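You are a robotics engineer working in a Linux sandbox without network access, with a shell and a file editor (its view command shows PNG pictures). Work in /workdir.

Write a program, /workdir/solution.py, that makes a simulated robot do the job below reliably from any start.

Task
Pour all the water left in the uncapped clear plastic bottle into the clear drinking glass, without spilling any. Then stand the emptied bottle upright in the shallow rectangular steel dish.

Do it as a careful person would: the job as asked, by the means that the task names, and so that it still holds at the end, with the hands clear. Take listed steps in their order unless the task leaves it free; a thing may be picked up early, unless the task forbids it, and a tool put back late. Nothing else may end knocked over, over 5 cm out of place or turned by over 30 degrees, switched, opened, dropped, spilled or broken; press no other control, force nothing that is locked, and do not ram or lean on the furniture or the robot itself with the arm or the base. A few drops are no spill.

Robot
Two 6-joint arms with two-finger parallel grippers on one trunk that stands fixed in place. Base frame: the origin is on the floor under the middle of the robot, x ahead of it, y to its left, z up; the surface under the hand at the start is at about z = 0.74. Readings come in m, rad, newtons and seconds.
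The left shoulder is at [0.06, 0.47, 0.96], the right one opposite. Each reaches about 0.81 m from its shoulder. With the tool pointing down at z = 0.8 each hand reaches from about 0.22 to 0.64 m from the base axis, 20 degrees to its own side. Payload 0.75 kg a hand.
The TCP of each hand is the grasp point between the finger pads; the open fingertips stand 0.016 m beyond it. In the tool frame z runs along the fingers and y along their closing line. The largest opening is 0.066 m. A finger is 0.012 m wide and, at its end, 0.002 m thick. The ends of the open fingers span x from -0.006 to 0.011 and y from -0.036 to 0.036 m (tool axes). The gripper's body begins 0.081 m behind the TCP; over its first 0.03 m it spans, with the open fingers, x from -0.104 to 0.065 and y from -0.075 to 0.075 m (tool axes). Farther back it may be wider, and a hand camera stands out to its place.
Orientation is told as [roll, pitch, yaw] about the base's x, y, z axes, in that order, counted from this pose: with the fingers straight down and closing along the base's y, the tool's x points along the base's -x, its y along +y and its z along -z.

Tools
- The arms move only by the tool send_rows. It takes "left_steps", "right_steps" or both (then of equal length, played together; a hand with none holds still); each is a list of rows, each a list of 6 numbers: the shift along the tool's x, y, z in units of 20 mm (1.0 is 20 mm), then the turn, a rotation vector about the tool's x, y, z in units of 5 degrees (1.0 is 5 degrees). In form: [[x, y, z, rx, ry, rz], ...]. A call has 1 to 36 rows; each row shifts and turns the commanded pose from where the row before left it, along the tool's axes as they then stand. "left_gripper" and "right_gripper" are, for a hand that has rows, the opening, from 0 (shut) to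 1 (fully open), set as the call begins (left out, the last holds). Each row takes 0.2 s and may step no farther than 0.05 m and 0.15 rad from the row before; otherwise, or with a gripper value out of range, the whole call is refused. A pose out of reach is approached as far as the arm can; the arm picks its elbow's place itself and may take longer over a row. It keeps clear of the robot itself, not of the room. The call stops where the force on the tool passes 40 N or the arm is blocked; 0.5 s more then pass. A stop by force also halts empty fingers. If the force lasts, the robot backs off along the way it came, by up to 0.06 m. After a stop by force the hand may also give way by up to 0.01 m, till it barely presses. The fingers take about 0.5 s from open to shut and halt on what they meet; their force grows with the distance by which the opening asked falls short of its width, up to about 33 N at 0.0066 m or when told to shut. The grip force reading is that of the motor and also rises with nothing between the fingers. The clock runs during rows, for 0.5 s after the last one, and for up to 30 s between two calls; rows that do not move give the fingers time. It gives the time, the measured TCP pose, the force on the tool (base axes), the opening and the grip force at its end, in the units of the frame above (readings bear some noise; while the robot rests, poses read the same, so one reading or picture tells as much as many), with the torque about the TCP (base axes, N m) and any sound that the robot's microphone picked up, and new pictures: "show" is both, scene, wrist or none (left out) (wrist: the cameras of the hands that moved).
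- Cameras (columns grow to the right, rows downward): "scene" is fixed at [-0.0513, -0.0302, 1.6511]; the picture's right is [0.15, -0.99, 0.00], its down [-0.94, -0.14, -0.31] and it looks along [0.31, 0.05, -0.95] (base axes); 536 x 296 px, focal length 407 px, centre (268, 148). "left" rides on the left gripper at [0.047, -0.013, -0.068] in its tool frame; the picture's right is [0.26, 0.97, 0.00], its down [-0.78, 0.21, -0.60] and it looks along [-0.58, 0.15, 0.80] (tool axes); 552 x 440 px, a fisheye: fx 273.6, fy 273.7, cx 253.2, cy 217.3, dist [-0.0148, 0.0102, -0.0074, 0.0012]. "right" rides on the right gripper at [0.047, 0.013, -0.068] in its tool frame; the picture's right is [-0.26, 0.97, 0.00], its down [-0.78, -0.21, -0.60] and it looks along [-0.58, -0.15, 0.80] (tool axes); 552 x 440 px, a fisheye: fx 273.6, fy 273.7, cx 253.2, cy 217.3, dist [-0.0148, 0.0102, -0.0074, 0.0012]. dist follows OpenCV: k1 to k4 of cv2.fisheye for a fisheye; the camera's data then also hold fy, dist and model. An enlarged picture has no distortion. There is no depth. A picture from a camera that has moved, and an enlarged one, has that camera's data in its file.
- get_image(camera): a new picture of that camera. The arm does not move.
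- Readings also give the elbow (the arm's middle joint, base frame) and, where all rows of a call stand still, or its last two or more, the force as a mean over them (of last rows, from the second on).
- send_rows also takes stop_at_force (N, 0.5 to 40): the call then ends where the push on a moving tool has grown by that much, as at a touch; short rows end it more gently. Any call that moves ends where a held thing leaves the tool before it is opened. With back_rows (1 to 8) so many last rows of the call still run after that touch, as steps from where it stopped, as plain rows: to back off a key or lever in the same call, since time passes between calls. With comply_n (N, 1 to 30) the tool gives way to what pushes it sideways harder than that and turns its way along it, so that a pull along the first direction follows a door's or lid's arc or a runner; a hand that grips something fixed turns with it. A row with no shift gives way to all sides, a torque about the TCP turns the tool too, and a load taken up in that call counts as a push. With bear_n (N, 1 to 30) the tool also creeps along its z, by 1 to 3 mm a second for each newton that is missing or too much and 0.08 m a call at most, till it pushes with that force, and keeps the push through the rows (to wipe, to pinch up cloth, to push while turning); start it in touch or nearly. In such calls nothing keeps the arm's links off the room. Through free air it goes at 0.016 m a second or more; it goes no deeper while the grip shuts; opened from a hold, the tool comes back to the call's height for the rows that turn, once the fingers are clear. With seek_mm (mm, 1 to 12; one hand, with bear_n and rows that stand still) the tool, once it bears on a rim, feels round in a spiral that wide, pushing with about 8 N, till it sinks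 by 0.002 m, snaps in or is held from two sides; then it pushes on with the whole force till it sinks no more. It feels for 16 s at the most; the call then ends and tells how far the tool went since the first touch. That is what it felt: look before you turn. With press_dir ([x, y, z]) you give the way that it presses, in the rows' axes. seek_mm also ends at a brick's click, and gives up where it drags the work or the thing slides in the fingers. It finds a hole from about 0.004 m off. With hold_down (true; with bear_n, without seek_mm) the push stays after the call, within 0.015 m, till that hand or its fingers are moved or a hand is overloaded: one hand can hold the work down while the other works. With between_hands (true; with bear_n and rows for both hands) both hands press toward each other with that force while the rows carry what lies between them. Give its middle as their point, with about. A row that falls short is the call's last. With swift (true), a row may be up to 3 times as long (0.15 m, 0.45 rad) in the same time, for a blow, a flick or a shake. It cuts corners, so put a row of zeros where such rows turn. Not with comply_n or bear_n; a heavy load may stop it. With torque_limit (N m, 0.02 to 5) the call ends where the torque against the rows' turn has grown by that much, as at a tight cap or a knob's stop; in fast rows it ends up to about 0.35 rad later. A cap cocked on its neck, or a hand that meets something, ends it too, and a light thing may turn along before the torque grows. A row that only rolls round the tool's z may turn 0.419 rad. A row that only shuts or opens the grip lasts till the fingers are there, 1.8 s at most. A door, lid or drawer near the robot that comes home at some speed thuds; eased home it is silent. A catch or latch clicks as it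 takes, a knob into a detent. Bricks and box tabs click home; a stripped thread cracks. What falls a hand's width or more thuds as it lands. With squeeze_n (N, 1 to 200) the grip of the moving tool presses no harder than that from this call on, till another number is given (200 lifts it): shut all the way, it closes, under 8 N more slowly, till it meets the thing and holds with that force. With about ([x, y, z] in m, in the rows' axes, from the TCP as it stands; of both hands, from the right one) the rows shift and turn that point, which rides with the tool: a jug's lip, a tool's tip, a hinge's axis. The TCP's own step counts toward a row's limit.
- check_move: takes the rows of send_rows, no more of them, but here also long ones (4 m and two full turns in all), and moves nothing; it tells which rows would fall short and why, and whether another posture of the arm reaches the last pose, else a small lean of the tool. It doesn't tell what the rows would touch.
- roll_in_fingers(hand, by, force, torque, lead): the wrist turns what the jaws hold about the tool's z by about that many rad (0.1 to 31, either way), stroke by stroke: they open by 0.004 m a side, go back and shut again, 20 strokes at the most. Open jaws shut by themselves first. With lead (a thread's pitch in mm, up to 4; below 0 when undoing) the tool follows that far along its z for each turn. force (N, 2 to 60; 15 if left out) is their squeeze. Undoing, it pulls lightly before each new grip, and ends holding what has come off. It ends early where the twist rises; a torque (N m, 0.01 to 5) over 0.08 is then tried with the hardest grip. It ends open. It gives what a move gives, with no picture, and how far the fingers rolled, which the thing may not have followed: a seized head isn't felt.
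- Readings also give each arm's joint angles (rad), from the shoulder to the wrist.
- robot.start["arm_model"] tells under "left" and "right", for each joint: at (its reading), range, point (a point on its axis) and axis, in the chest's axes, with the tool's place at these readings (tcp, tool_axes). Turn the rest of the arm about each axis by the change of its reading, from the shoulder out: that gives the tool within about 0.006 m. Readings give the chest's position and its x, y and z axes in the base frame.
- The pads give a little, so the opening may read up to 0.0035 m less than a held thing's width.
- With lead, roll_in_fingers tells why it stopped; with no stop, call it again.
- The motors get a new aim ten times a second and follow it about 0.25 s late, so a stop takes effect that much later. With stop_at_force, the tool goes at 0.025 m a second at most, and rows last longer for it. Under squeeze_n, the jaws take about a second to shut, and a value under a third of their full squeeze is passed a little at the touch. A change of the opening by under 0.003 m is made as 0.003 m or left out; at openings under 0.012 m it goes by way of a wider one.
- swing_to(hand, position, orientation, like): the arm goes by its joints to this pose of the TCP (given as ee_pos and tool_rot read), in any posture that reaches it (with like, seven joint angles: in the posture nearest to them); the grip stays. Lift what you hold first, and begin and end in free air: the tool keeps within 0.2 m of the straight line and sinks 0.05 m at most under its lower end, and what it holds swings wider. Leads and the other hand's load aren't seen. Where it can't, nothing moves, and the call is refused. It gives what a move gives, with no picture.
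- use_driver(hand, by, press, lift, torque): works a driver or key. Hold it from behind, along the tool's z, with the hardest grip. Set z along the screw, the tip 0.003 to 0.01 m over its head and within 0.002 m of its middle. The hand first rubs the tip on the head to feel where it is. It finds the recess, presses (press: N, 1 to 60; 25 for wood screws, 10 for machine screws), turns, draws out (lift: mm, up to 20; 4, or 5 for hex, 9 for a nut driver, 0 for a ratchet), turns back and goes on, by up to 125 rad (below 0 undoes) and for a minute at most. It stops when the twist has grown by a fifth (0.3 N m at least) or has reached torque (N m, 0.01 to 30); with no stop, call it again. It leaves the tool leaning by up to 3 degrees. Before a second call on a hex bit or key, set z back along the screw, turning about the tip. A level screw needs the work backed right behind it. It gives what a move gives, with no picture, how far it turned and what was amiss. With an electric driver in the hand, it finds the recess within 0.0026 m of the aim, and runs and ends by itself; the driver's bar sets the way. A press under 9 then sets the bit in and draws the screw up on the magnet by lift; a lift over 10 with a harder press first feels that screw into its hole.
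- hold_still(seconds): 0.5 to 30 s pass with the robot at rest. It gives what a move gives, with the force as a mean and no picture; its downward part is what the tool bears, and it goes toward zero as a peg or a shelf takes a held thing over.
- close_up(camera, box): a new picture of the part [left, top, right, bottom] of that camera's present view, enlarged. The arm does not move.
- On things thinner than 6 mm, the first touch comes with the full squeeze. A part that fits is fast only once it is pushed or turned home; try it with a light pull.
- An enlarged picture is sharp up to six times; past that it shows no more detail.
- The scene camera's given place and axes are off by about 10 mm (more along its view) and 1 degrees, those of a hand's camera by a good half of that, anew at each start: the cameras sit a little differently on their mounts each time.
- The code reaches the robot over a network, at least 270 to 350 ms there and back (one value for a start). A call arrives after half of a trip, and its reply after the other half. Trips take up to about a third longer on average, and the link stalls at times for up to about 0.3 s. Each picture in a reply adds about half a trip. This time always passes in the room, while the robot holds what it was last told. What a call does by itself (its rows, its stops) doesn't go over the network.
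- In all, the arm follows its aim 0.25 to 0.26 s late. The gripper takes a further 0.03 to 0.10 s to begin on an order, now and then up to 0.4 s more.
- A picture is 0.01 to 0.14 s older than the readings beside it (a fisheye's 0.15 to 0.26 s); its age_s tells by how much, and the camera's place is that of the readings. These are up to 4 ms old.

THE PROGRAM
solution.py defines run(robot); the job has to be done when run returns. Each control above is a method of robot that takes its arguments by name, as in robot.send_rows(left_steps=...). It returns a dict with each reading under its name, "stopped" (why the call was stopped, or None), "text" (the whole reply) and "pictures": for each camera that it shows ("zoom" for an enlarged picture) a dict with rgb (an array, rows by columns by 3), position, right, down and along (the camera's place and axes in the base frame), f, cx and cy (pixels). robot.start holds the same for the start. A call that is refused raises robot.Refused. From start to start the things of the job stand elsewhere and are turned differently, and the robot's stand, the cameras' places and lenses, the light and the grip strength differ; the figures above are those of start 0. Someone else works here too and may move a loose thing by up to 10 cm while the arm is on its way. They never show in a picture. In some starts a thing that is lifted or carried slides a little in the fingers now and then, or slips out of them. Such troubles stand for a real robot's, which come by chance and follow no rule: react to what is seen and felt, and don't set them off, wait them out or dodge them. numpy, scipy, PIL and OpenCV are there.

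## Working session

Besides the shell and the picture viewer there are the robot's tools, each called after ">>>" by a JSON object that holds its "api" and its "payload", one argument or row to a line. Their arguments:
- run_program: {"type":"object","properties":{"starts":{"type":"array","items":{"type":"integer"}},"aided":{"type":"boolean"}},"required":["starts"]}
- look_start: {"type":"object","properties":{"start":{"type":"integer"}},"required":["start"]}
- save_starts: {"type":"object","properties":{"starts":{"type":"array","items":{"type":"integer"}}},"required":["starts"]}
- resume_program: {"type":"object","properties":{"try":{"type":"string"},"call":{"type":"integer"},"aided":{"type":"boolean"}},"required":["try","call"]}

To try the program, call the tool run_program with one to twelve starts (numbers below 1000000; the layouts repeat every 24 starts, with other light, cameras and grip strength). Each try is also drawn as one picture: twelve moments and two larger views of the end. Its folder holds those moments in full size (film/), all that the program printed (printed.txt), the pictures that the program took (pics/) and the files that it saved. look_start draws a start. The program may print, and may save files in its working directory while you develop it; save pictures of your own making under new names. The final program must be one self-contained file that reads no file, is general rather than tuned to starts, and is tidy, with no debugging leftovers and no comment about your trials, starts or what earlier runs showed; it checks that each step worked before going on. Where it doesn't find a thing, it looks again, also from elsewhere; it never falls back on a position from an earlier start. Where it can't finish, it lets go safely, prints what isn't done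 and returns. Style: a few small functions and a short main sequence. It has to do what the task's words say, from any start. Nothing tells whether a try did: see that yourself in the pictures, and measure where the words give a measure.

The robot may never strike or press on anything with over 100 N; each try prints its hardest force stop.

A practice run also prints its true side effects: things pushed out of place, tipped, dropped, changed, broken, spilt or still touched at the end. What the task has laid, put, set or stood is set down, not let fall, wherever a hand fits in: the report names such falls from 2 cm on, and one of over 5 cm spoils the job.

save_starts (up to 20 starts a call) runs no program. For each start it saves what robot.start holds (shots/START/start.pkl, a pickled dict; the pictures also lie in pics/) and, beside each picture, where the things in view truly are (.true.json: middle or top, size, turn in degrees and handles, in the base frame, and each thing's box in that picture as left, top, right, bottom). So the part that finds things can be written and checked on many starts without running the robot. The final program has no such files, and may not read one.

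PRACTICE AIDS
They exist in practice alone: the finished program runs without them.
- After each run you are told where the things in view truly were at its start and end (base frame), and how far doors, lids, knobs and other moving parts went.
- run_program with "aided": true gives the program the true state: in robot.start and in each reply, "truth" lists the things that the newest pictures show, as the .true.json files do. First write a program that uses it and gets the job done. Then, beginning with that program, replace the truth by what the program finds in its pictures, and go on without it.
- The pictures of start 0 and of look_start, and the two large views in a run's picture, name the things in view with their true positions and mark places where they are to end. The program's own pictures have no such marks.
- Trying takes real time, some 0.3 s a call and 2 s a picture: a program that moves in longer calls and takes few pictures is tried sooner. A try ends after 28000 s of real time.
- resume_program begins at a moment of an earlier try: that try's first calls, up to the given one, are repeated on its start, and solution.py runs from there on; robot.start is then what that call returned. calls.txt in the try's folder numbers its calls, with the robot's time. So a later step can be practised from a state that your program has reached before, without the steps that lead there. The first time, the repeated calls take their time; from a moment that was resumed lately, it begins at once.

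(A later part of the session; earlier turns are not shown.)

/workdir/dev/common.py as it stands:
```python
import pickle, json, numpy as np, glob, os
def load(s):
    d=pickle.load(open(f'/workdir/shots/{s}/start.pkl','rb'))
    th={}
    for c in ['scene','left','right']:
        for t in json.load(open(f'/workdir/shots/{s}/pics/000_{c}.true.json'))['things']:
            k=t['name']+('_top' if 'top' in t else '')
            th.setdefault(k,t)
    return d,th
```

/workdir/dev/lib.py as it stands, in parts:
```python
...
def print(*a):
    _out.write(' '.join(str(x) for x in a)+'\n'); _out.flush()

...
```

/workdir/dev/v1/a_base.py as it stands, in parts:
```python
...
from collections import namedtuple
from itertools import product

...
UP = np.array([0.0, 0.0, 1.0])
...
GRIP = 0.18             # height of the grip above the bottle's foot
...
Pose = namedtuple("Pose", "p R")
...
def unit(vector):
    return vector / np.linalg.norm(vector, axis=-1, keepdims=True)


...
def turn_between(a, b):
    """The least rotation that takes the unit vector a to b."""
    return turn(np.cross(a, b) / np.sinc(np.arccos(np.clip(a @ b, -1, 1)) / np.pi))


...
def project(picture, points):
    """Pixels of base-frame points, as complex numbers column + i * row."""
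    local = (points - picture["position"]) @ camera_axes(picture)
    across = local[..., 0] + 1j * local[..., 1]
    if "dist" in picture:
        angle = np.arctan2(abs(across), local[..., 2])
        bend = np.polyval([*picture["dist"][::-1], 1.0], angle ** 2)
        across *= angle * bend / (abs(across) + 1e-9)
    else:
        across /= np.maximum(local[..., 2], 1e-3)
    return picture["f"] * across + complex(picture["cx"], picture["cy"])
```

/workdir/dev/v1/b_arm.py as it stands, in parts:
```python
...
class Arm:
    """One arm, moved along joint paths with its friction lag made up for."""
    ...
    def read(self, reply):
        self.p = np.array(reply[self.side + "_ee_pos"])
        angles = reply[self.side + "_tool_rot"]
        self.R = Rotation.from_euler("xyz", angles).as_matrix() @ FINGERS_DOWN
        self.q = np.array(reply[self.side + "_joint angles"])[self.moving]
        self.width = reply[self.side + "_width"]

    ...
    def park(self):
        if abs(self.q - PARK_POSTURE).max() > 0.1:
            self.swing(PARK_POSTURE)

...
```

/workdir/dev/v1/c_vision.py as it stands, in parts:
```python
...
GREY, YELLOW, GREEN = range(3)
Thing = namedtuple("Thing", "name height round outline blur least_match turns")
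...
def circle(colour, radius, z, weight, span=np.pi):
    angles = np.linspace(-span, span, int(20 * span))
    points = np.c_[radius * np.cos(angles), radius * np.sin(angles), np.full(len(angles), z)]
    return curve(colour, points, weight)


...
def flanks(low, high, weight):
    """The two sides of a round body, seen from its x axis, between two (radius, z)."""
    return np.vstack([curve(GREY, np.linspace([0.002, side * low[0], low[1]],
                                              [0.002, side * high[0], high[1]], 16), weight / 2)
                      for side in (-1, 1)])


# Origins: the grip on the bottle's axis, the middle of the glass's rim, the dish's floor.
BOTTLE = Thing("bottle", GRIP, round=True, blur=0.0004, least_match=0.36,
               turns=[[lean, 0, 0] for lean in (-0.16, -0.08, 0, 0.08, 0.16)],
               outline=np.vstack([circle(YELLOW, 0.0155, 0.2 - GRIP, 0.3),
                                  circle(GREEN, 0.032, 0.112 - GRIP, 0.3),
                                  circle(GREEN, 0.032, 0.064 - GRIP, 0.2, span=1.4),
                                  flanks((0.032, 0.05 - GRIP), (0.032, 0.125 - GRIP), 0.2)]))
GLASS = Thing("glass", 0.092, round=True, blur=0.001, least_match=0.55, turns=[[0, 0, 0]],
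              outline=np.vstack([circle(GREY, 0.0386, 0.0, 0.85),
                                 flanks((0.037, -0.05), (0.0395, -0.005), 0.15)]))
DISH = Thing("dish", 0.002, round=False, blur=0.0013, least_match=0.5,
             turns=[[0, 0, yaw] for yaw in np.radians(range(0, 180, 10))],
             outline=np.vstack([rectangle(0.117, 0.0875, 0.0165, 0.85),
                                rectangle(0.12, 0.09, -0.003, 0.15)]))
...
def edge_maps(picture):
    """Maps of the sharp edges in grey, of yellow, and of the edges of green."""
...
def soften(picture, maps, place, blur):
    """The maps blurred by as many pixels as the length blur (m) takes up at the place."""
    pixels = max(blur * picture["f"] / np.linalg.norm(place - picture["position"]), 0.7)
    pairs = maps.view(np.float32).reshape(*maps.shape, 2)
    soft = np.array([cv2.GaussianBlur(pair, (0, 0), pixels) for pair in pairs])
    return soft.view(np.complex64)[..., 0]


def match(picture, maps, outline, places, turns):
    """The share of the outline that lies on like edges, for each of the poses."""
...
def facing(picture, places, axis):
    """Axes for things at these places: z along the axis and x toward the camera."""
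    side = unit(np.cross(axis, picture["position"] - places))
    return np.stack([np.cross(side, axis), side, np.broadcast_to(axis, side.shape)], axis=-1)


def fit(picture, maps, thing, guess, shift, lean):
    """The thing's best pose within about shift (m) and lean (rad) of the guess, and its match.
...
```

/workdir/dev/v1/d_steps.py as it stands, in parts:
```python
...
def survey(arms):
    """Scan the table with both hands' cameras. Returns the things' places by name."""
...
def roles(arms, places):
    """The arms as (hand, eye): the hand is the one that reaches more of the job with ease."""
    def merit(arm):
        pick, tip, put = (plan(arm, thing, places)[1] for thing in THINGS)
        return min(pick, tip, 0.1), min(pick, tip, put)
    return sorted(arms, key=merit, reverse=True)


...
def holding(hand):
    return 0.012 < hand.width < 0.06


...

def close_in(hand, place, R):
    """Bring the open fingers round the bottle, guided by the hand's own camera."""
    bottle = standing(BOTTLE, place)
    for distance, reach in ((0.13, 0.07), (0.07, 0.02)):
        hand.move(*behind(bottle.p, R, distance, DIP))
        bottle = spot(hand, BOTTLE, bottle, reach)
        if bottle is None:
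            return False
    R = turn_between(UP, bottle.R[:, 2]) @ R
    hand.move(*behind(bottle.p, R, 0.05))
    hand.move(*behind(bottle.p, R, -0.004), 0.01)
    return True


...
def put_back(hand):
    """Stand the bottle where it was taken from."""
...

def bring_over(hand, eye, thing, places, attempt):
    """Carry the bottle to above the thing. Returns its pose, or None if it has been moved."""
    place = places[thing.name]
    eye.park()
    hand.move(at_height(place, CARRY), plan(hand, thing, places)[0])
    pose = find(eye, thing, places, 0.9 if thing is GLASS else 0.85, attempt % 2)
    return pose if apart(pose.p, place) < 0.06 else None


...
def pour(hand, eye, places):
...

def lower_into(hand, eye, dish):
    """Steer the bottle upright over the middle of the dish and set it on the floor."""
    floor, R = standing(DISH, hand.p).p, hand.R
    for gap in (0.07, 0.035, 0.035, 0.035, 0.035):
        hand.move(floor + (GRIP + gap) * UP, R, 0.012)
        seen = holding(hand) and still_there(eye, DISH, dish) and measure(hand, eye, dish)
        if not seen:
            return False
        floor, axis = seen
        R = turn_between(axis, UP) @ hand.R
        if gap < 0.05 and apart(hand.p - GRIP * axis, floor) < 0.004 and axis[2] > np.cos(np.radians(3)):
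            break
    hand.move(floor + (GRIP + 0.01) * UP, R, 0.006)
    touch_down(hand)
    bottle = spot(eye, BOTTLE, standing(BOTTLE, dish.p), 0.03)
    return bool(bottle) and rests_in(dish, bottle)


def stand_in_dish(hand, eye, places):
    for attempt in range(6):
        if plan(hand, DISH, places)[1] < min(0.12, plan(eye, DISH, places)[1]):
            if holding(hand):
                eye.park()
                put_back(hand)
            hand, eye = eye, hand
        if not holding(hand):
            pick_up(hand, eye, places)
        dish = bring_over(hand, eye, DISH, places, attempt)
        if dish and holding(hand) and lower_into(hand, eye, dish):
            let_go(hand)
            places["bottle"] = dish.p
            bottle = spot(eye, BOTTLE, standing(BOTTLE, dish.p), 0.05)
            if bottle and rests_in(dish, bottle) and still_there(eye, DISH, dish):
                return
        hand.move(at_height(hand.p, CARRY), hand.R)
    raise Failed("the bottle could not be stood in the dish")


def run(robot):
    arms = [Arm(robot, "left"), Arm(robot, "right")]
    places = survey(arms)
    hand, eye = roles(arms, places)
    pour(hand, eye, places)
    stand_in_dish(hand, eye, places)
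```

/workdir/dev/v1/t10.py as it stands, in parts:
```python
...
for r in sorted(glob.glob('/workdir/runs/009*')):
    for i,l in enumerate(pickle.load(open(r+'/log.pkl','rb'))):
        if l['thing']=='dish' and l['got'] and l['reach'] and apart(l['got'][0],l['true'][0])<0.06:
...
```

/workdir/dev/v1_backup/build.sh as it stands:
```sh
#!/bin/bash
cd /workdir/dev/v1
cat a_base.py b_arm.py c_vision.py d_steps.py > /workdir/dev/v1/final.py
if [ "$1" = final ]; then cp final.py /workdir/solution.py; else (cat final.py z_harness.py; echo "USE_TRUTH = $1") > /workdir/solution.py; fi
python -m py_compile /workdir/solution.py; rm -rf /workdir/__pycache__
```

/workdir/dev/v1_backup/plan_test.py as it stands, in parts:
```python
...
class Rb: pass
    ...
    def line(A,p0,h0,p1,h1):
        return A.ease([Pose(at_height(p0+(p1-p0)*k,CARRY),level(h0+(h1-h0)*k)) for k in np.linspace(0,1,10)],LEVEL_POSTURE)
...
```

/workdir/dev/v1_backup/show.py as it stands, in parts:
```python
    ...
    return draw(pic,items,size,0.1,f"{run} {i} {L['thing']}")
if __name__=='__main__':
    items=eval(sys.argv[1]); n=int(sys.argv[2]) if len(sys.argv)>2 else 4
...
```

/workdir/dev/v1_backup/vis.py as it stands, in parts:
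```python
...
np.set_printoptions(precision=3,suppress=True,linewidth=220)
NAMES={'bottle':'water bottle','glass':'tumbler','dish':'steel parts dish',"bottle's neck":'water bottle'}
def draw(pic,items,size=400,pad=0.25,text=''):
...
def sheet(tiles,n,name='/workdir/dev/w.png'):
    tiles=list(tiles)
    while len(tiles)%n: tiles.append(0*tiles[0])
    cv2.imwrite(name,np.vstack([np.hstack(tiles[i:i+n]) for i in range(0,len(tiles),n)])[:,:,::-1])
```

View /workdir/dev/w.png

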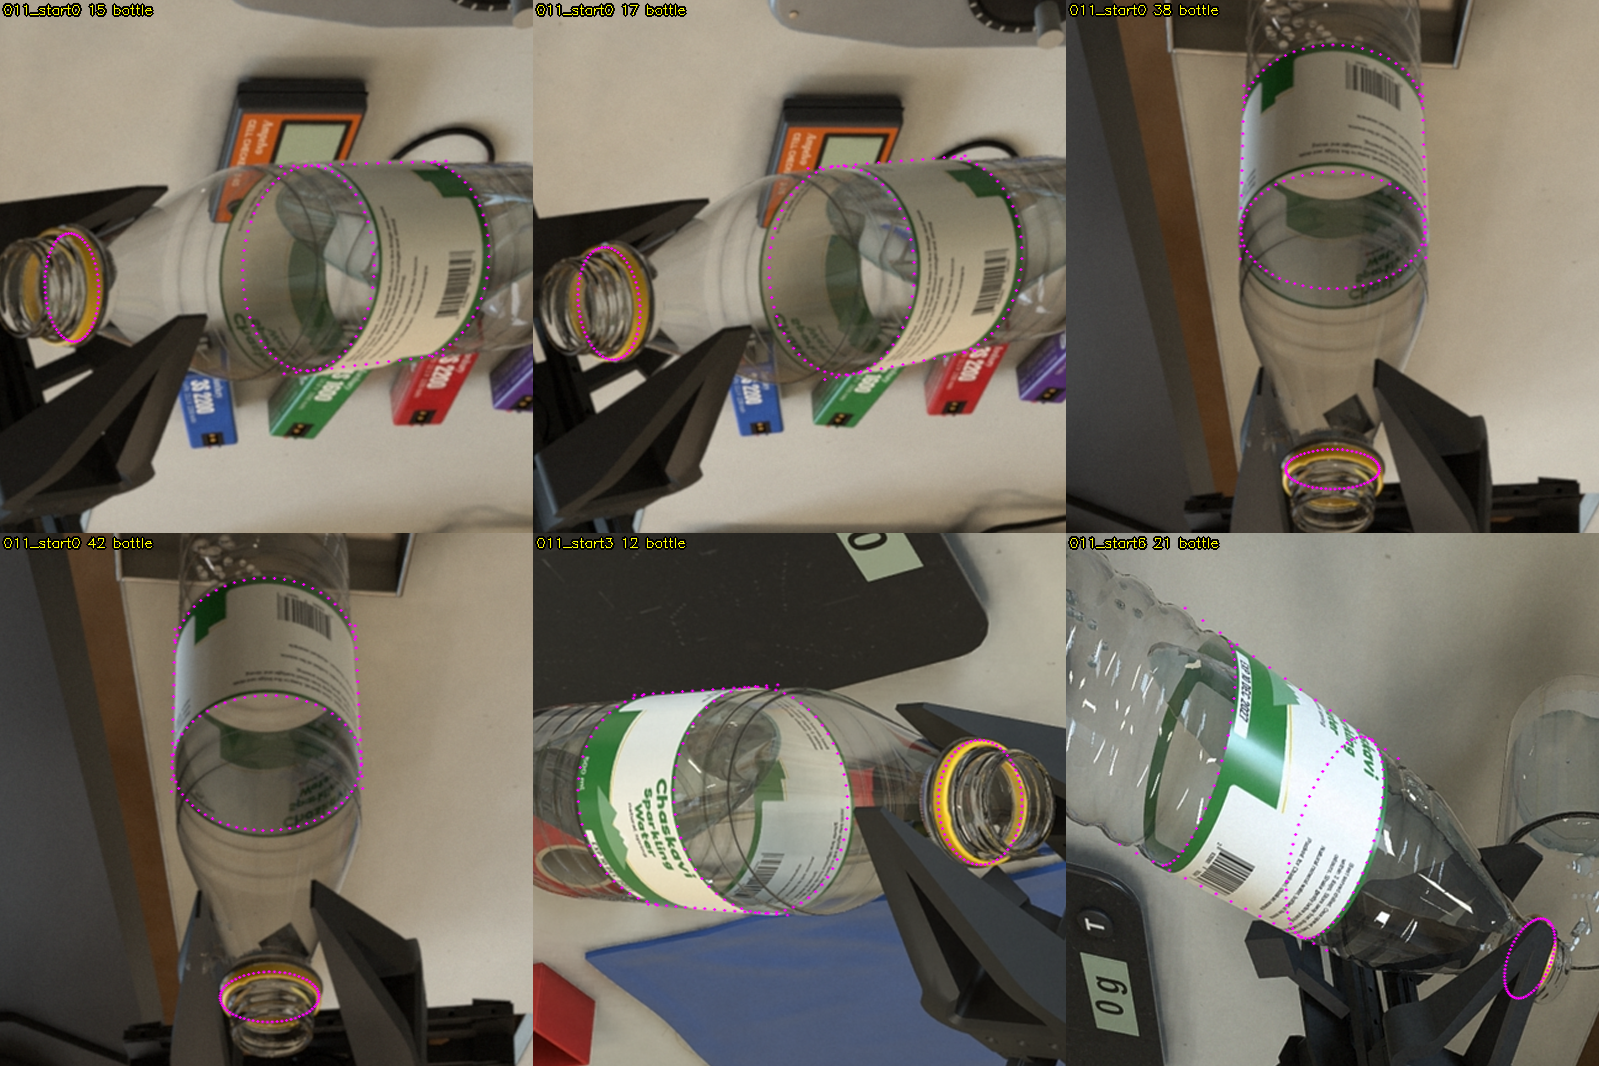

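```bash
cd /workdir/dev/v1; cat > t11.py <<'E'
from vis import *
import glob
D=[]
T=BOTTLE._replace(outline=np.vstack([circle(YELLOW,0.0155,0.2-GRIP,0.25),circle(GREEN,0.032,0.112-GRIP,0.15),circle(GREY,0.032,0.1115-GRIP,0.25),circle(GREEN,0.032,0.064-GRIP,0.15,1.4),flanks((0.032,0.064-GRIP),(0.032,0.112-GRIP),0.2)]))
for r in sorted(glob.glob('/workdir/runs/011*')):
    for i,l in enumerate(pickle.load(open(r+'/log.pkl','rb'))):
        if l['thing']=='bottle' and l['got'] and l['reach'] and 'close_in' not in l['where']:
            p=l['pics'][-1]; m=edge_maps(p); P,s=fit(p,m,T,Pose(*l['got']),0.002,0.04)
            if s>0.5: D.append((p,soften(p,m,P.p,0.0002),P))
print(len(D))
rs=np.arange(0.008,0.037,0.0005); zs=np.arange(0.0,0.216,0.0005)
out=[]
for colour,half in ((GREY,1),(GREY,-1),(GREEN,1),(GREEN,-1),(YELLOW,1),(YELLOW,-1),(GREY,0)):
    acc=np.zeros((len(rs),len(zs)))
    for p,m,P in D:
        R=facing(p,P.p,P.R[:,2]); pl=P.p+np.outer(zs-GRIP,R[:,2]); Rs=np.repeat(R[None],len(zs),0)
        for k,r in enumerate(rs):
            if half: o=circle(colour,r,0,1,1.5); o[:,[0,3]]*=half
            else: o=flanks((r,-0.001),(r,0.001),1)[::5]
            acc[k]+=match(p,m,o,pl,Rs)/len(D)
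    out.append(acc)
pickle.dump((rs,zs,out),open('prof.pkl','wb'))
ims=[]
for a in out:
    im=cv2.applyColorMap(cv2.resize(np.clip(a[::-1]*300,0,255).astype(np.uint8),None,fx=3.5,fy=3.5,interpolation=cv2.INTER_NEAREST),cv2.COLORMAP_JET)[:,:,::-1].copy()
    for z in range(0,216,10): cv2.putText(im,str(z),(int(z*7),im.shape[0]-3),0,0.4,(255,255,255),1); cv2.line(im,(int(z*7),im.shape[0]-20),(int(z*7),im.shape[0]),(255,255,255))
    for r in (10,15,20,25,30,35): cv2.putText(im,str(r),(0,int(im.shape[0]-(r-8)*7)),0,0.4,(255,255,255),1)
    ims.append(im)
sheet(ims,1)
E
time python t11.py
```

```text
77
real	1m27.859s
user	1m26.266s
sys	0m0.702s
```

View /workdir/dev/w.png

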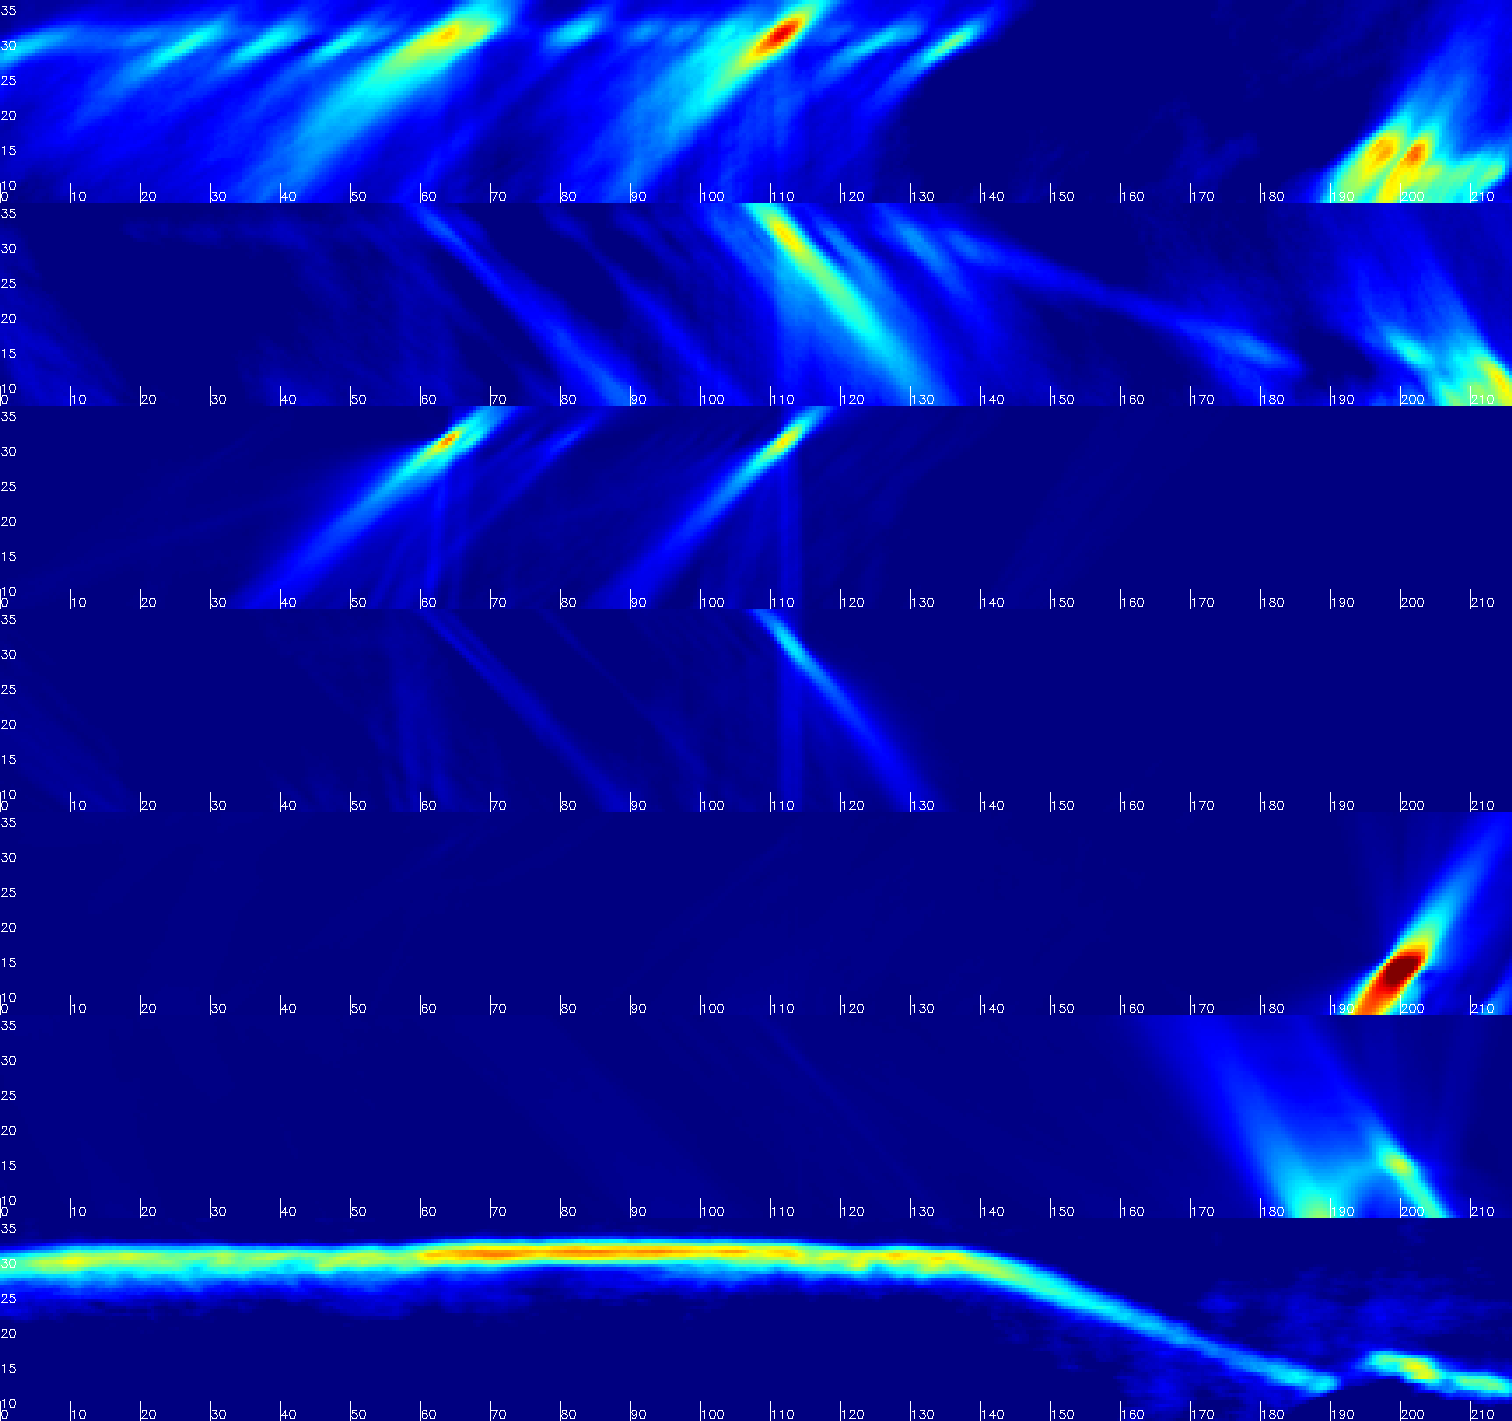

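```bash
cd /workdir/dev/v1; cat > ev.py <<'E'
from vis import *
import glob, multiprocessing as mp
def collect(pattern):
    D=[]
    for r in sorted(glob.glob('/workdir/runs/'+pattern)):
        tgt=None
        for i,l in enumerate(pickle.load(open(r+'/log.pkl','rb'))):
            if not (l['got'] and l['reach']): continue
            if l['thing']!='bottle': tgt=l if 'bring_over' in l['where'] else None
            elif tgt and ('measure' in l['where'] or l['where'].endswith(('lower_into','stand_in_dish'))): D.append((r.split('/')[-1],i,l,tgt))
    return D
def one(args):
    (r,i,l,t),models=args
    p=t['pics'][-1]; G,_=fit(p,edge_maps(p),models[t['thing']],Pose(*t['got']),0.002,0.04)
    p=l['pics'][-1]; B,s=fit(p,edge_maps(p),models['bottle'],Pose(*l['got']),0.002,0.04)
    lv=turn_between(G.R[:,2],UP); ax=lv@B.R[:,2]; tb=l['truth']['water bottle']; a=np.radians(tb['tilt'])
    tax=unit(ax*[1,1,0])*np.sin(a)+UP*np.cos(a)
    h=0.033 if t['thing']=='glass' else -0.18
    est=lv@(B.p+h*B.R[:,2]-G.p); true=np.array(tb['centre'])+(0.074+h)*tax-t['true'][0]
    sight=unit(B.p-p['position']); fl=unit(sight*[1,1,0]); e=est-true
    return t['thing']=='glass',s,e@fl*1000,e@np.cross(UP,fl)*1000,e[2]*1000,np.degrees(np.arccos(ax[2])-a)
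def evaluate(D,tag,verbose=False,**models):
    models={**dict(bottle=BOTTLE,glass=GLASS,dish=DISH),**models}
    with mp.Pool(2) as pool: R=np.array(pool.map(one,[(d,models) for d in D]))
    for g,n in ((1,'glass'),(0,'dish ')):
        r=R[R[:,0]==g]; print(tag,n,len(r),f'score {r[:,1].mean():.2f} min {r[:,1].min():.2f} mean',r[:,2:].mean(0).round(1),'sd',r[:,2:].std(0).round(1),'max',np.abs(r[:,2:]).max(0).round(1))
    if verbose:
        for d,r in zip(D,R): print(d[0],d[1],d[2]['truth']['water bottle']['tilt'],r.round(2))
    return R
def bottle(ring=.25,top=.25,gtop=.1,gbot=.12,groove=.0,label=.15,low=.0,cone=.0,r=.0148,**kw):
    parts=[circle(YELLOW,r,0.2-GRIP,ring),circle(GREY,0.032,0.1113-GRIP,top),circle(GREEN,0.032,0.1115-GRIP,gtop,1.4),circle(GREEN,0.032,0.063-GRIP,gbot,1.4),
       circle(GREY,0.0305,0.1355-GRIP,groove,1.4),flanks((0.0318,0.064-GRIP),(0.0318,0.112-GRIP),label),flanks((0.031,0.01-GRIP),(0.031,0.06-GRIP),low),flanks((0.029,0.142-GRIP),(0.0205,0.168-GRIP),cone)]
    o=np.vstack(parts); return BOTTLE._replace(outline=o[o[:,7]>0],**kw)
if __name__=='__main__':
    D=collect('011*')
    evaluate(D,'old')
    evaluate(D,'new',bottle=bottle())
    evaluate(D,'new+',bottle=bottle(groove=.05,low=.08,cone=.05))
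    evaluate(D,'new+b',bottle=bottle(groove=.05,low=.08,cone=.05,blur=0.0007))
E
time OMP_NUM_THREADS=1 python ev.py
```

```text
old glass 47 score 0.55 min 0.39 mean [ 8.8 -0.6 -1.4 -0.3] sd [8.  3.  7.5 1.4] max [35.9  7.7 27.4  5. ]
old dish  28 score 0.55 min 0.44 mean [-1.7 -0.6 -0.2  0. ] sd [2.5 0.9 4.1 1.1] max [ 6.2  2.3 15.8  3.8]
new glass 47 score 0.63 min 0.45 mean [ 5.9 -0.8  1.3 -0.7] sd [3.3 1.8 3.2 1.1] max [13.8  5.2 10.2  2.2]
new dish  28 score 0.66 min 0.59 mean [-1.9 -0.5  1.7  0.3] sd [1.8 0.7 2.6 0.8] max [5.3 1.9 7.  2. ]
new+ glass 47 score 0.59 min 0.43 mean [ 5.7 -0.8  1.4 -0.6] sd [3.3 1.8 3.3 1.1] max [13.9  4.7 10.7  2.3]
new+ dish  28 score 0.63 min 0.57 mean [-1.5 -0.4  1.6  0.4] sd [1.9 0.8 2.7 0.8] max [5.4 2.1 7.1 2.1]
new+b glass 47 score 0.55 min 0.40 mean [ 6.2 -0.8  0.9 -0.5] sd [2.9 1.8 3.1 1.2] max [13.4  4.6 11.   3. ]
new+b dish  28 score 0.58 min 0.52 mean [-1.2 -0.4  1.3  0.4] sd [1.8 0.7 2.5 0.8] max [4.7 2.1 7.2 1.7]
real	2m0.876s
user	3m44.689s
sys	0m1.519s
```

```bash
cd /workdir/dev/v1; python - <<'E'
s=open('c_vision.py').read()
a=s.index('BOTTLE = Thing'); b=s.index('DISH = Thing')
s=s[:a]+'''BOTTLE = Thing("bottle", GRIP, round=True, blur=0.0005, least_match=0.38,
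               turns=[[lean, 0, 0] for lean in (-0.16, -0.08, 0, 0.08, 0.16)],
               outline=np.vstack([circle(YELLOW, 0.0148, 0.2 - GRIP, 0.28),
                                  circle(GREY, 0.032, 0.1113 - GRIP, 0.28),
                                  circle(GREEN, 0.032, 0.1115 - GRIP, 0.12, span=1.4),
                                  circle(GREEN, 0.032, 0.063 - GRIP, 0.14, span=1.4),
                                  flanks((0.0318, 0.064 - GRIP), (0.0318, 0.112 - GRIP), 0.18)]))
GLASS = Thing("glass", 0.092, round=True, blur=0.001, least_match=0.52, turns=[[0, 0, 0]],
              outline=np.vstack([circle(GREY, 0.0388, -0.0015, 0.85),
                                 flanks((0.037, -0.05), (0.0395, -0.005), 0.15)]))
'''+s[b:]
open('c_vision.py','w').write(s)
s=open('d_steps.py').read()
a=s.index('def run(robot)')
s=s[:a]+'''def give_up(arms):
    """Stand the bottle back on the table if a hand still holds it."""
    for hand, eye in (arms, arms[::-1]):
        if holding(hand):
            with suppress(Failed, hand.robot.Refused):
                eye.park()
            with suppress(Failed, hand.robot.Refused):
                put_back(hand)


def run(robot):
    arms = [Arm(robot, "left"), Arm(robot, "right")]
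    not_done = ["pouring the water into the glass", "standing the bottle in the dish"]
    try:
        places = survey(arms)
        hand, eye = roles(arms, places)
        pour(hand, eye, places)
        not_done.pop(0)
        stand_in_dish(hand, eye, places)
    except (Failed, robot.Refused) as trouble:
        give_up(arms)
        print(f"Not done: {' and '.join(not_done)}, because {trouble}.")
'''
open('d_steps.py','w').write(s)
s=open('a_base.py').read()
s=s.replace('from itertools import product','from contextlib import suppress\nfrom itertools import product')
open('a_base.py','w').write(s)
E
./build.sh False
cat > rep.py <<'E'
import sys,glob,pickle,re,numpy as np
for r in sorted(glob.glob('/workdir/runs/'+sys.argv[1]+'*'),key=lambda r:int(r.split('start')[-1])):
    txt=open(r+'/out.txt').read().split('\n'); L=pickle.load(open(r+'/log.pkl','rb'))
    ev=[]; lastw={}; lastpos={}
    for l in txt:
        m=re.match(r'\s*([\d.]+) ([lr]) (\S+)\s+\[(.*?)\] w (\S+) (.*)',l)
        if m:
            t,side,wh,p,w,rest=m.groups(); w=float(w); wh=wh.replace('stand_in_dish','sid')
            if 'stopped' in rest: ev.append(f'{t} STOP {wh} {rest[:70]}')
            if wh.endswith('clasp/fingers') and w<0.06: ev.append(f'{t} {side} clasp {w*1000:.0f}')
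            elif 0.01<lastw.get(side,0)<0.06 and w<lastw[side]-0.0015: ev.append(f'{t} slide {lastw[side]*1000:.0f}>{w*1000:.0f} {wh.split("/",1)[-1]}')
            lastw[side]=w
        elif 'NOT THERE' in l or ('None None' in l and 'survey' not in l): ev.append('!!'+l.strip()[:70])
        elif 'Error' in l or 'Traceback' in l: ev.append(l)
    for i,l in enumerate(L):
        for k in ('tumbler','steel parts dish'):
            t=l['truth'].get(k)
            if t:
                if k in lastpos and np.linalg.norm(np.subtract(t['centre'],lastpos[k]))>0.003: ev.append(f'MOVED {k} {lastpos[k]}>{t["centre"]} at {i} {l["where"]}')
                lastpos[k]=t['centre']
        if l['got'] and l['true'] and l['reach'] and np.linalg.norm(l['got'][0]-l['true'][0])>0.07: ev.append(f'FALSE {i} {l["thing"]} {l["where"]} {l["fits"][-1][1]:.2f}')
    b=L[-1]['truth']['water bottle']; d=L[-1]['truth']['steel parts dish']
    mins={k:min([l['fits'][-1][1] for l in L if l['thing']==k and l['got'] and l['reach']] or [0]) for k in ('bottle','glass','dish')}
    n68=sum('tip_out/measure' in l['where'] for l in L); nlow=sum('lower_into/measure' in l['where'] for l in L); ns=sum('survey' in l['where'] for l in L)
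    print(r.split('/')[-1],'end',(np.subtract(b['centre'],d['centre'])*1000).round(),b['tilt'],'min',[round(float(v),2) for v in mins.values()],'n',ns,n68,nlow,open(r+'/printed.txt').read().strip()[-150:])
    print('     ','; '.join(ev))
E
python rep.py 011
```

```text
011_start0 end [ 3.  1. 99.] 0 min [0.42, 0.71, 0.61] n 7 11 4 
      65.3 r clasp 36
011_start3 end [-2.  1. 99.] 0 min [0.5, 0.7, 0.64] n 6 7 3 
      59.3 l clasp 31; 64.3 l clasp 37; 69.4 slide 37>35 pick_up; 74.8 slide 35>29 bring_over; 155.3 slide 27>24 bring_over
011_start4 end [-2. -4. 99.] 0 min [0.51, 0.69, 0.64] n 7 7 2 
      60.4 r clasp 37
011_start5 end [ 3.  0. 99.] 0 min [0.39, 0.73, 0.7] n 8 7 2 
      76.5 l clasp 35
011_start6 end [ 0.  1. 99.] 0 min [0.38, 0.65, 0.62] n 9 7 2 
      77.2 l clasp 36; 114.9 slide 35>31 tip_out/tip; 166.3 slide 29>25 tip_out/tip
011_start7 end [ 1.  3. 99.] 0 min [0.42, 0.59, 0.65] n 7 8 3 
      62.3 l clasp 30; 67.6 l clasp 38; 70.8 STOP pour/pick_up stopped in row 1 (left hand): the held thing left the tool; the comman; 70.8 slide 38>19 pick_up; 109.4 l clasp 29; 114.6 l clasp 38; 185.7 slide 38>35 tip_out/tip
```

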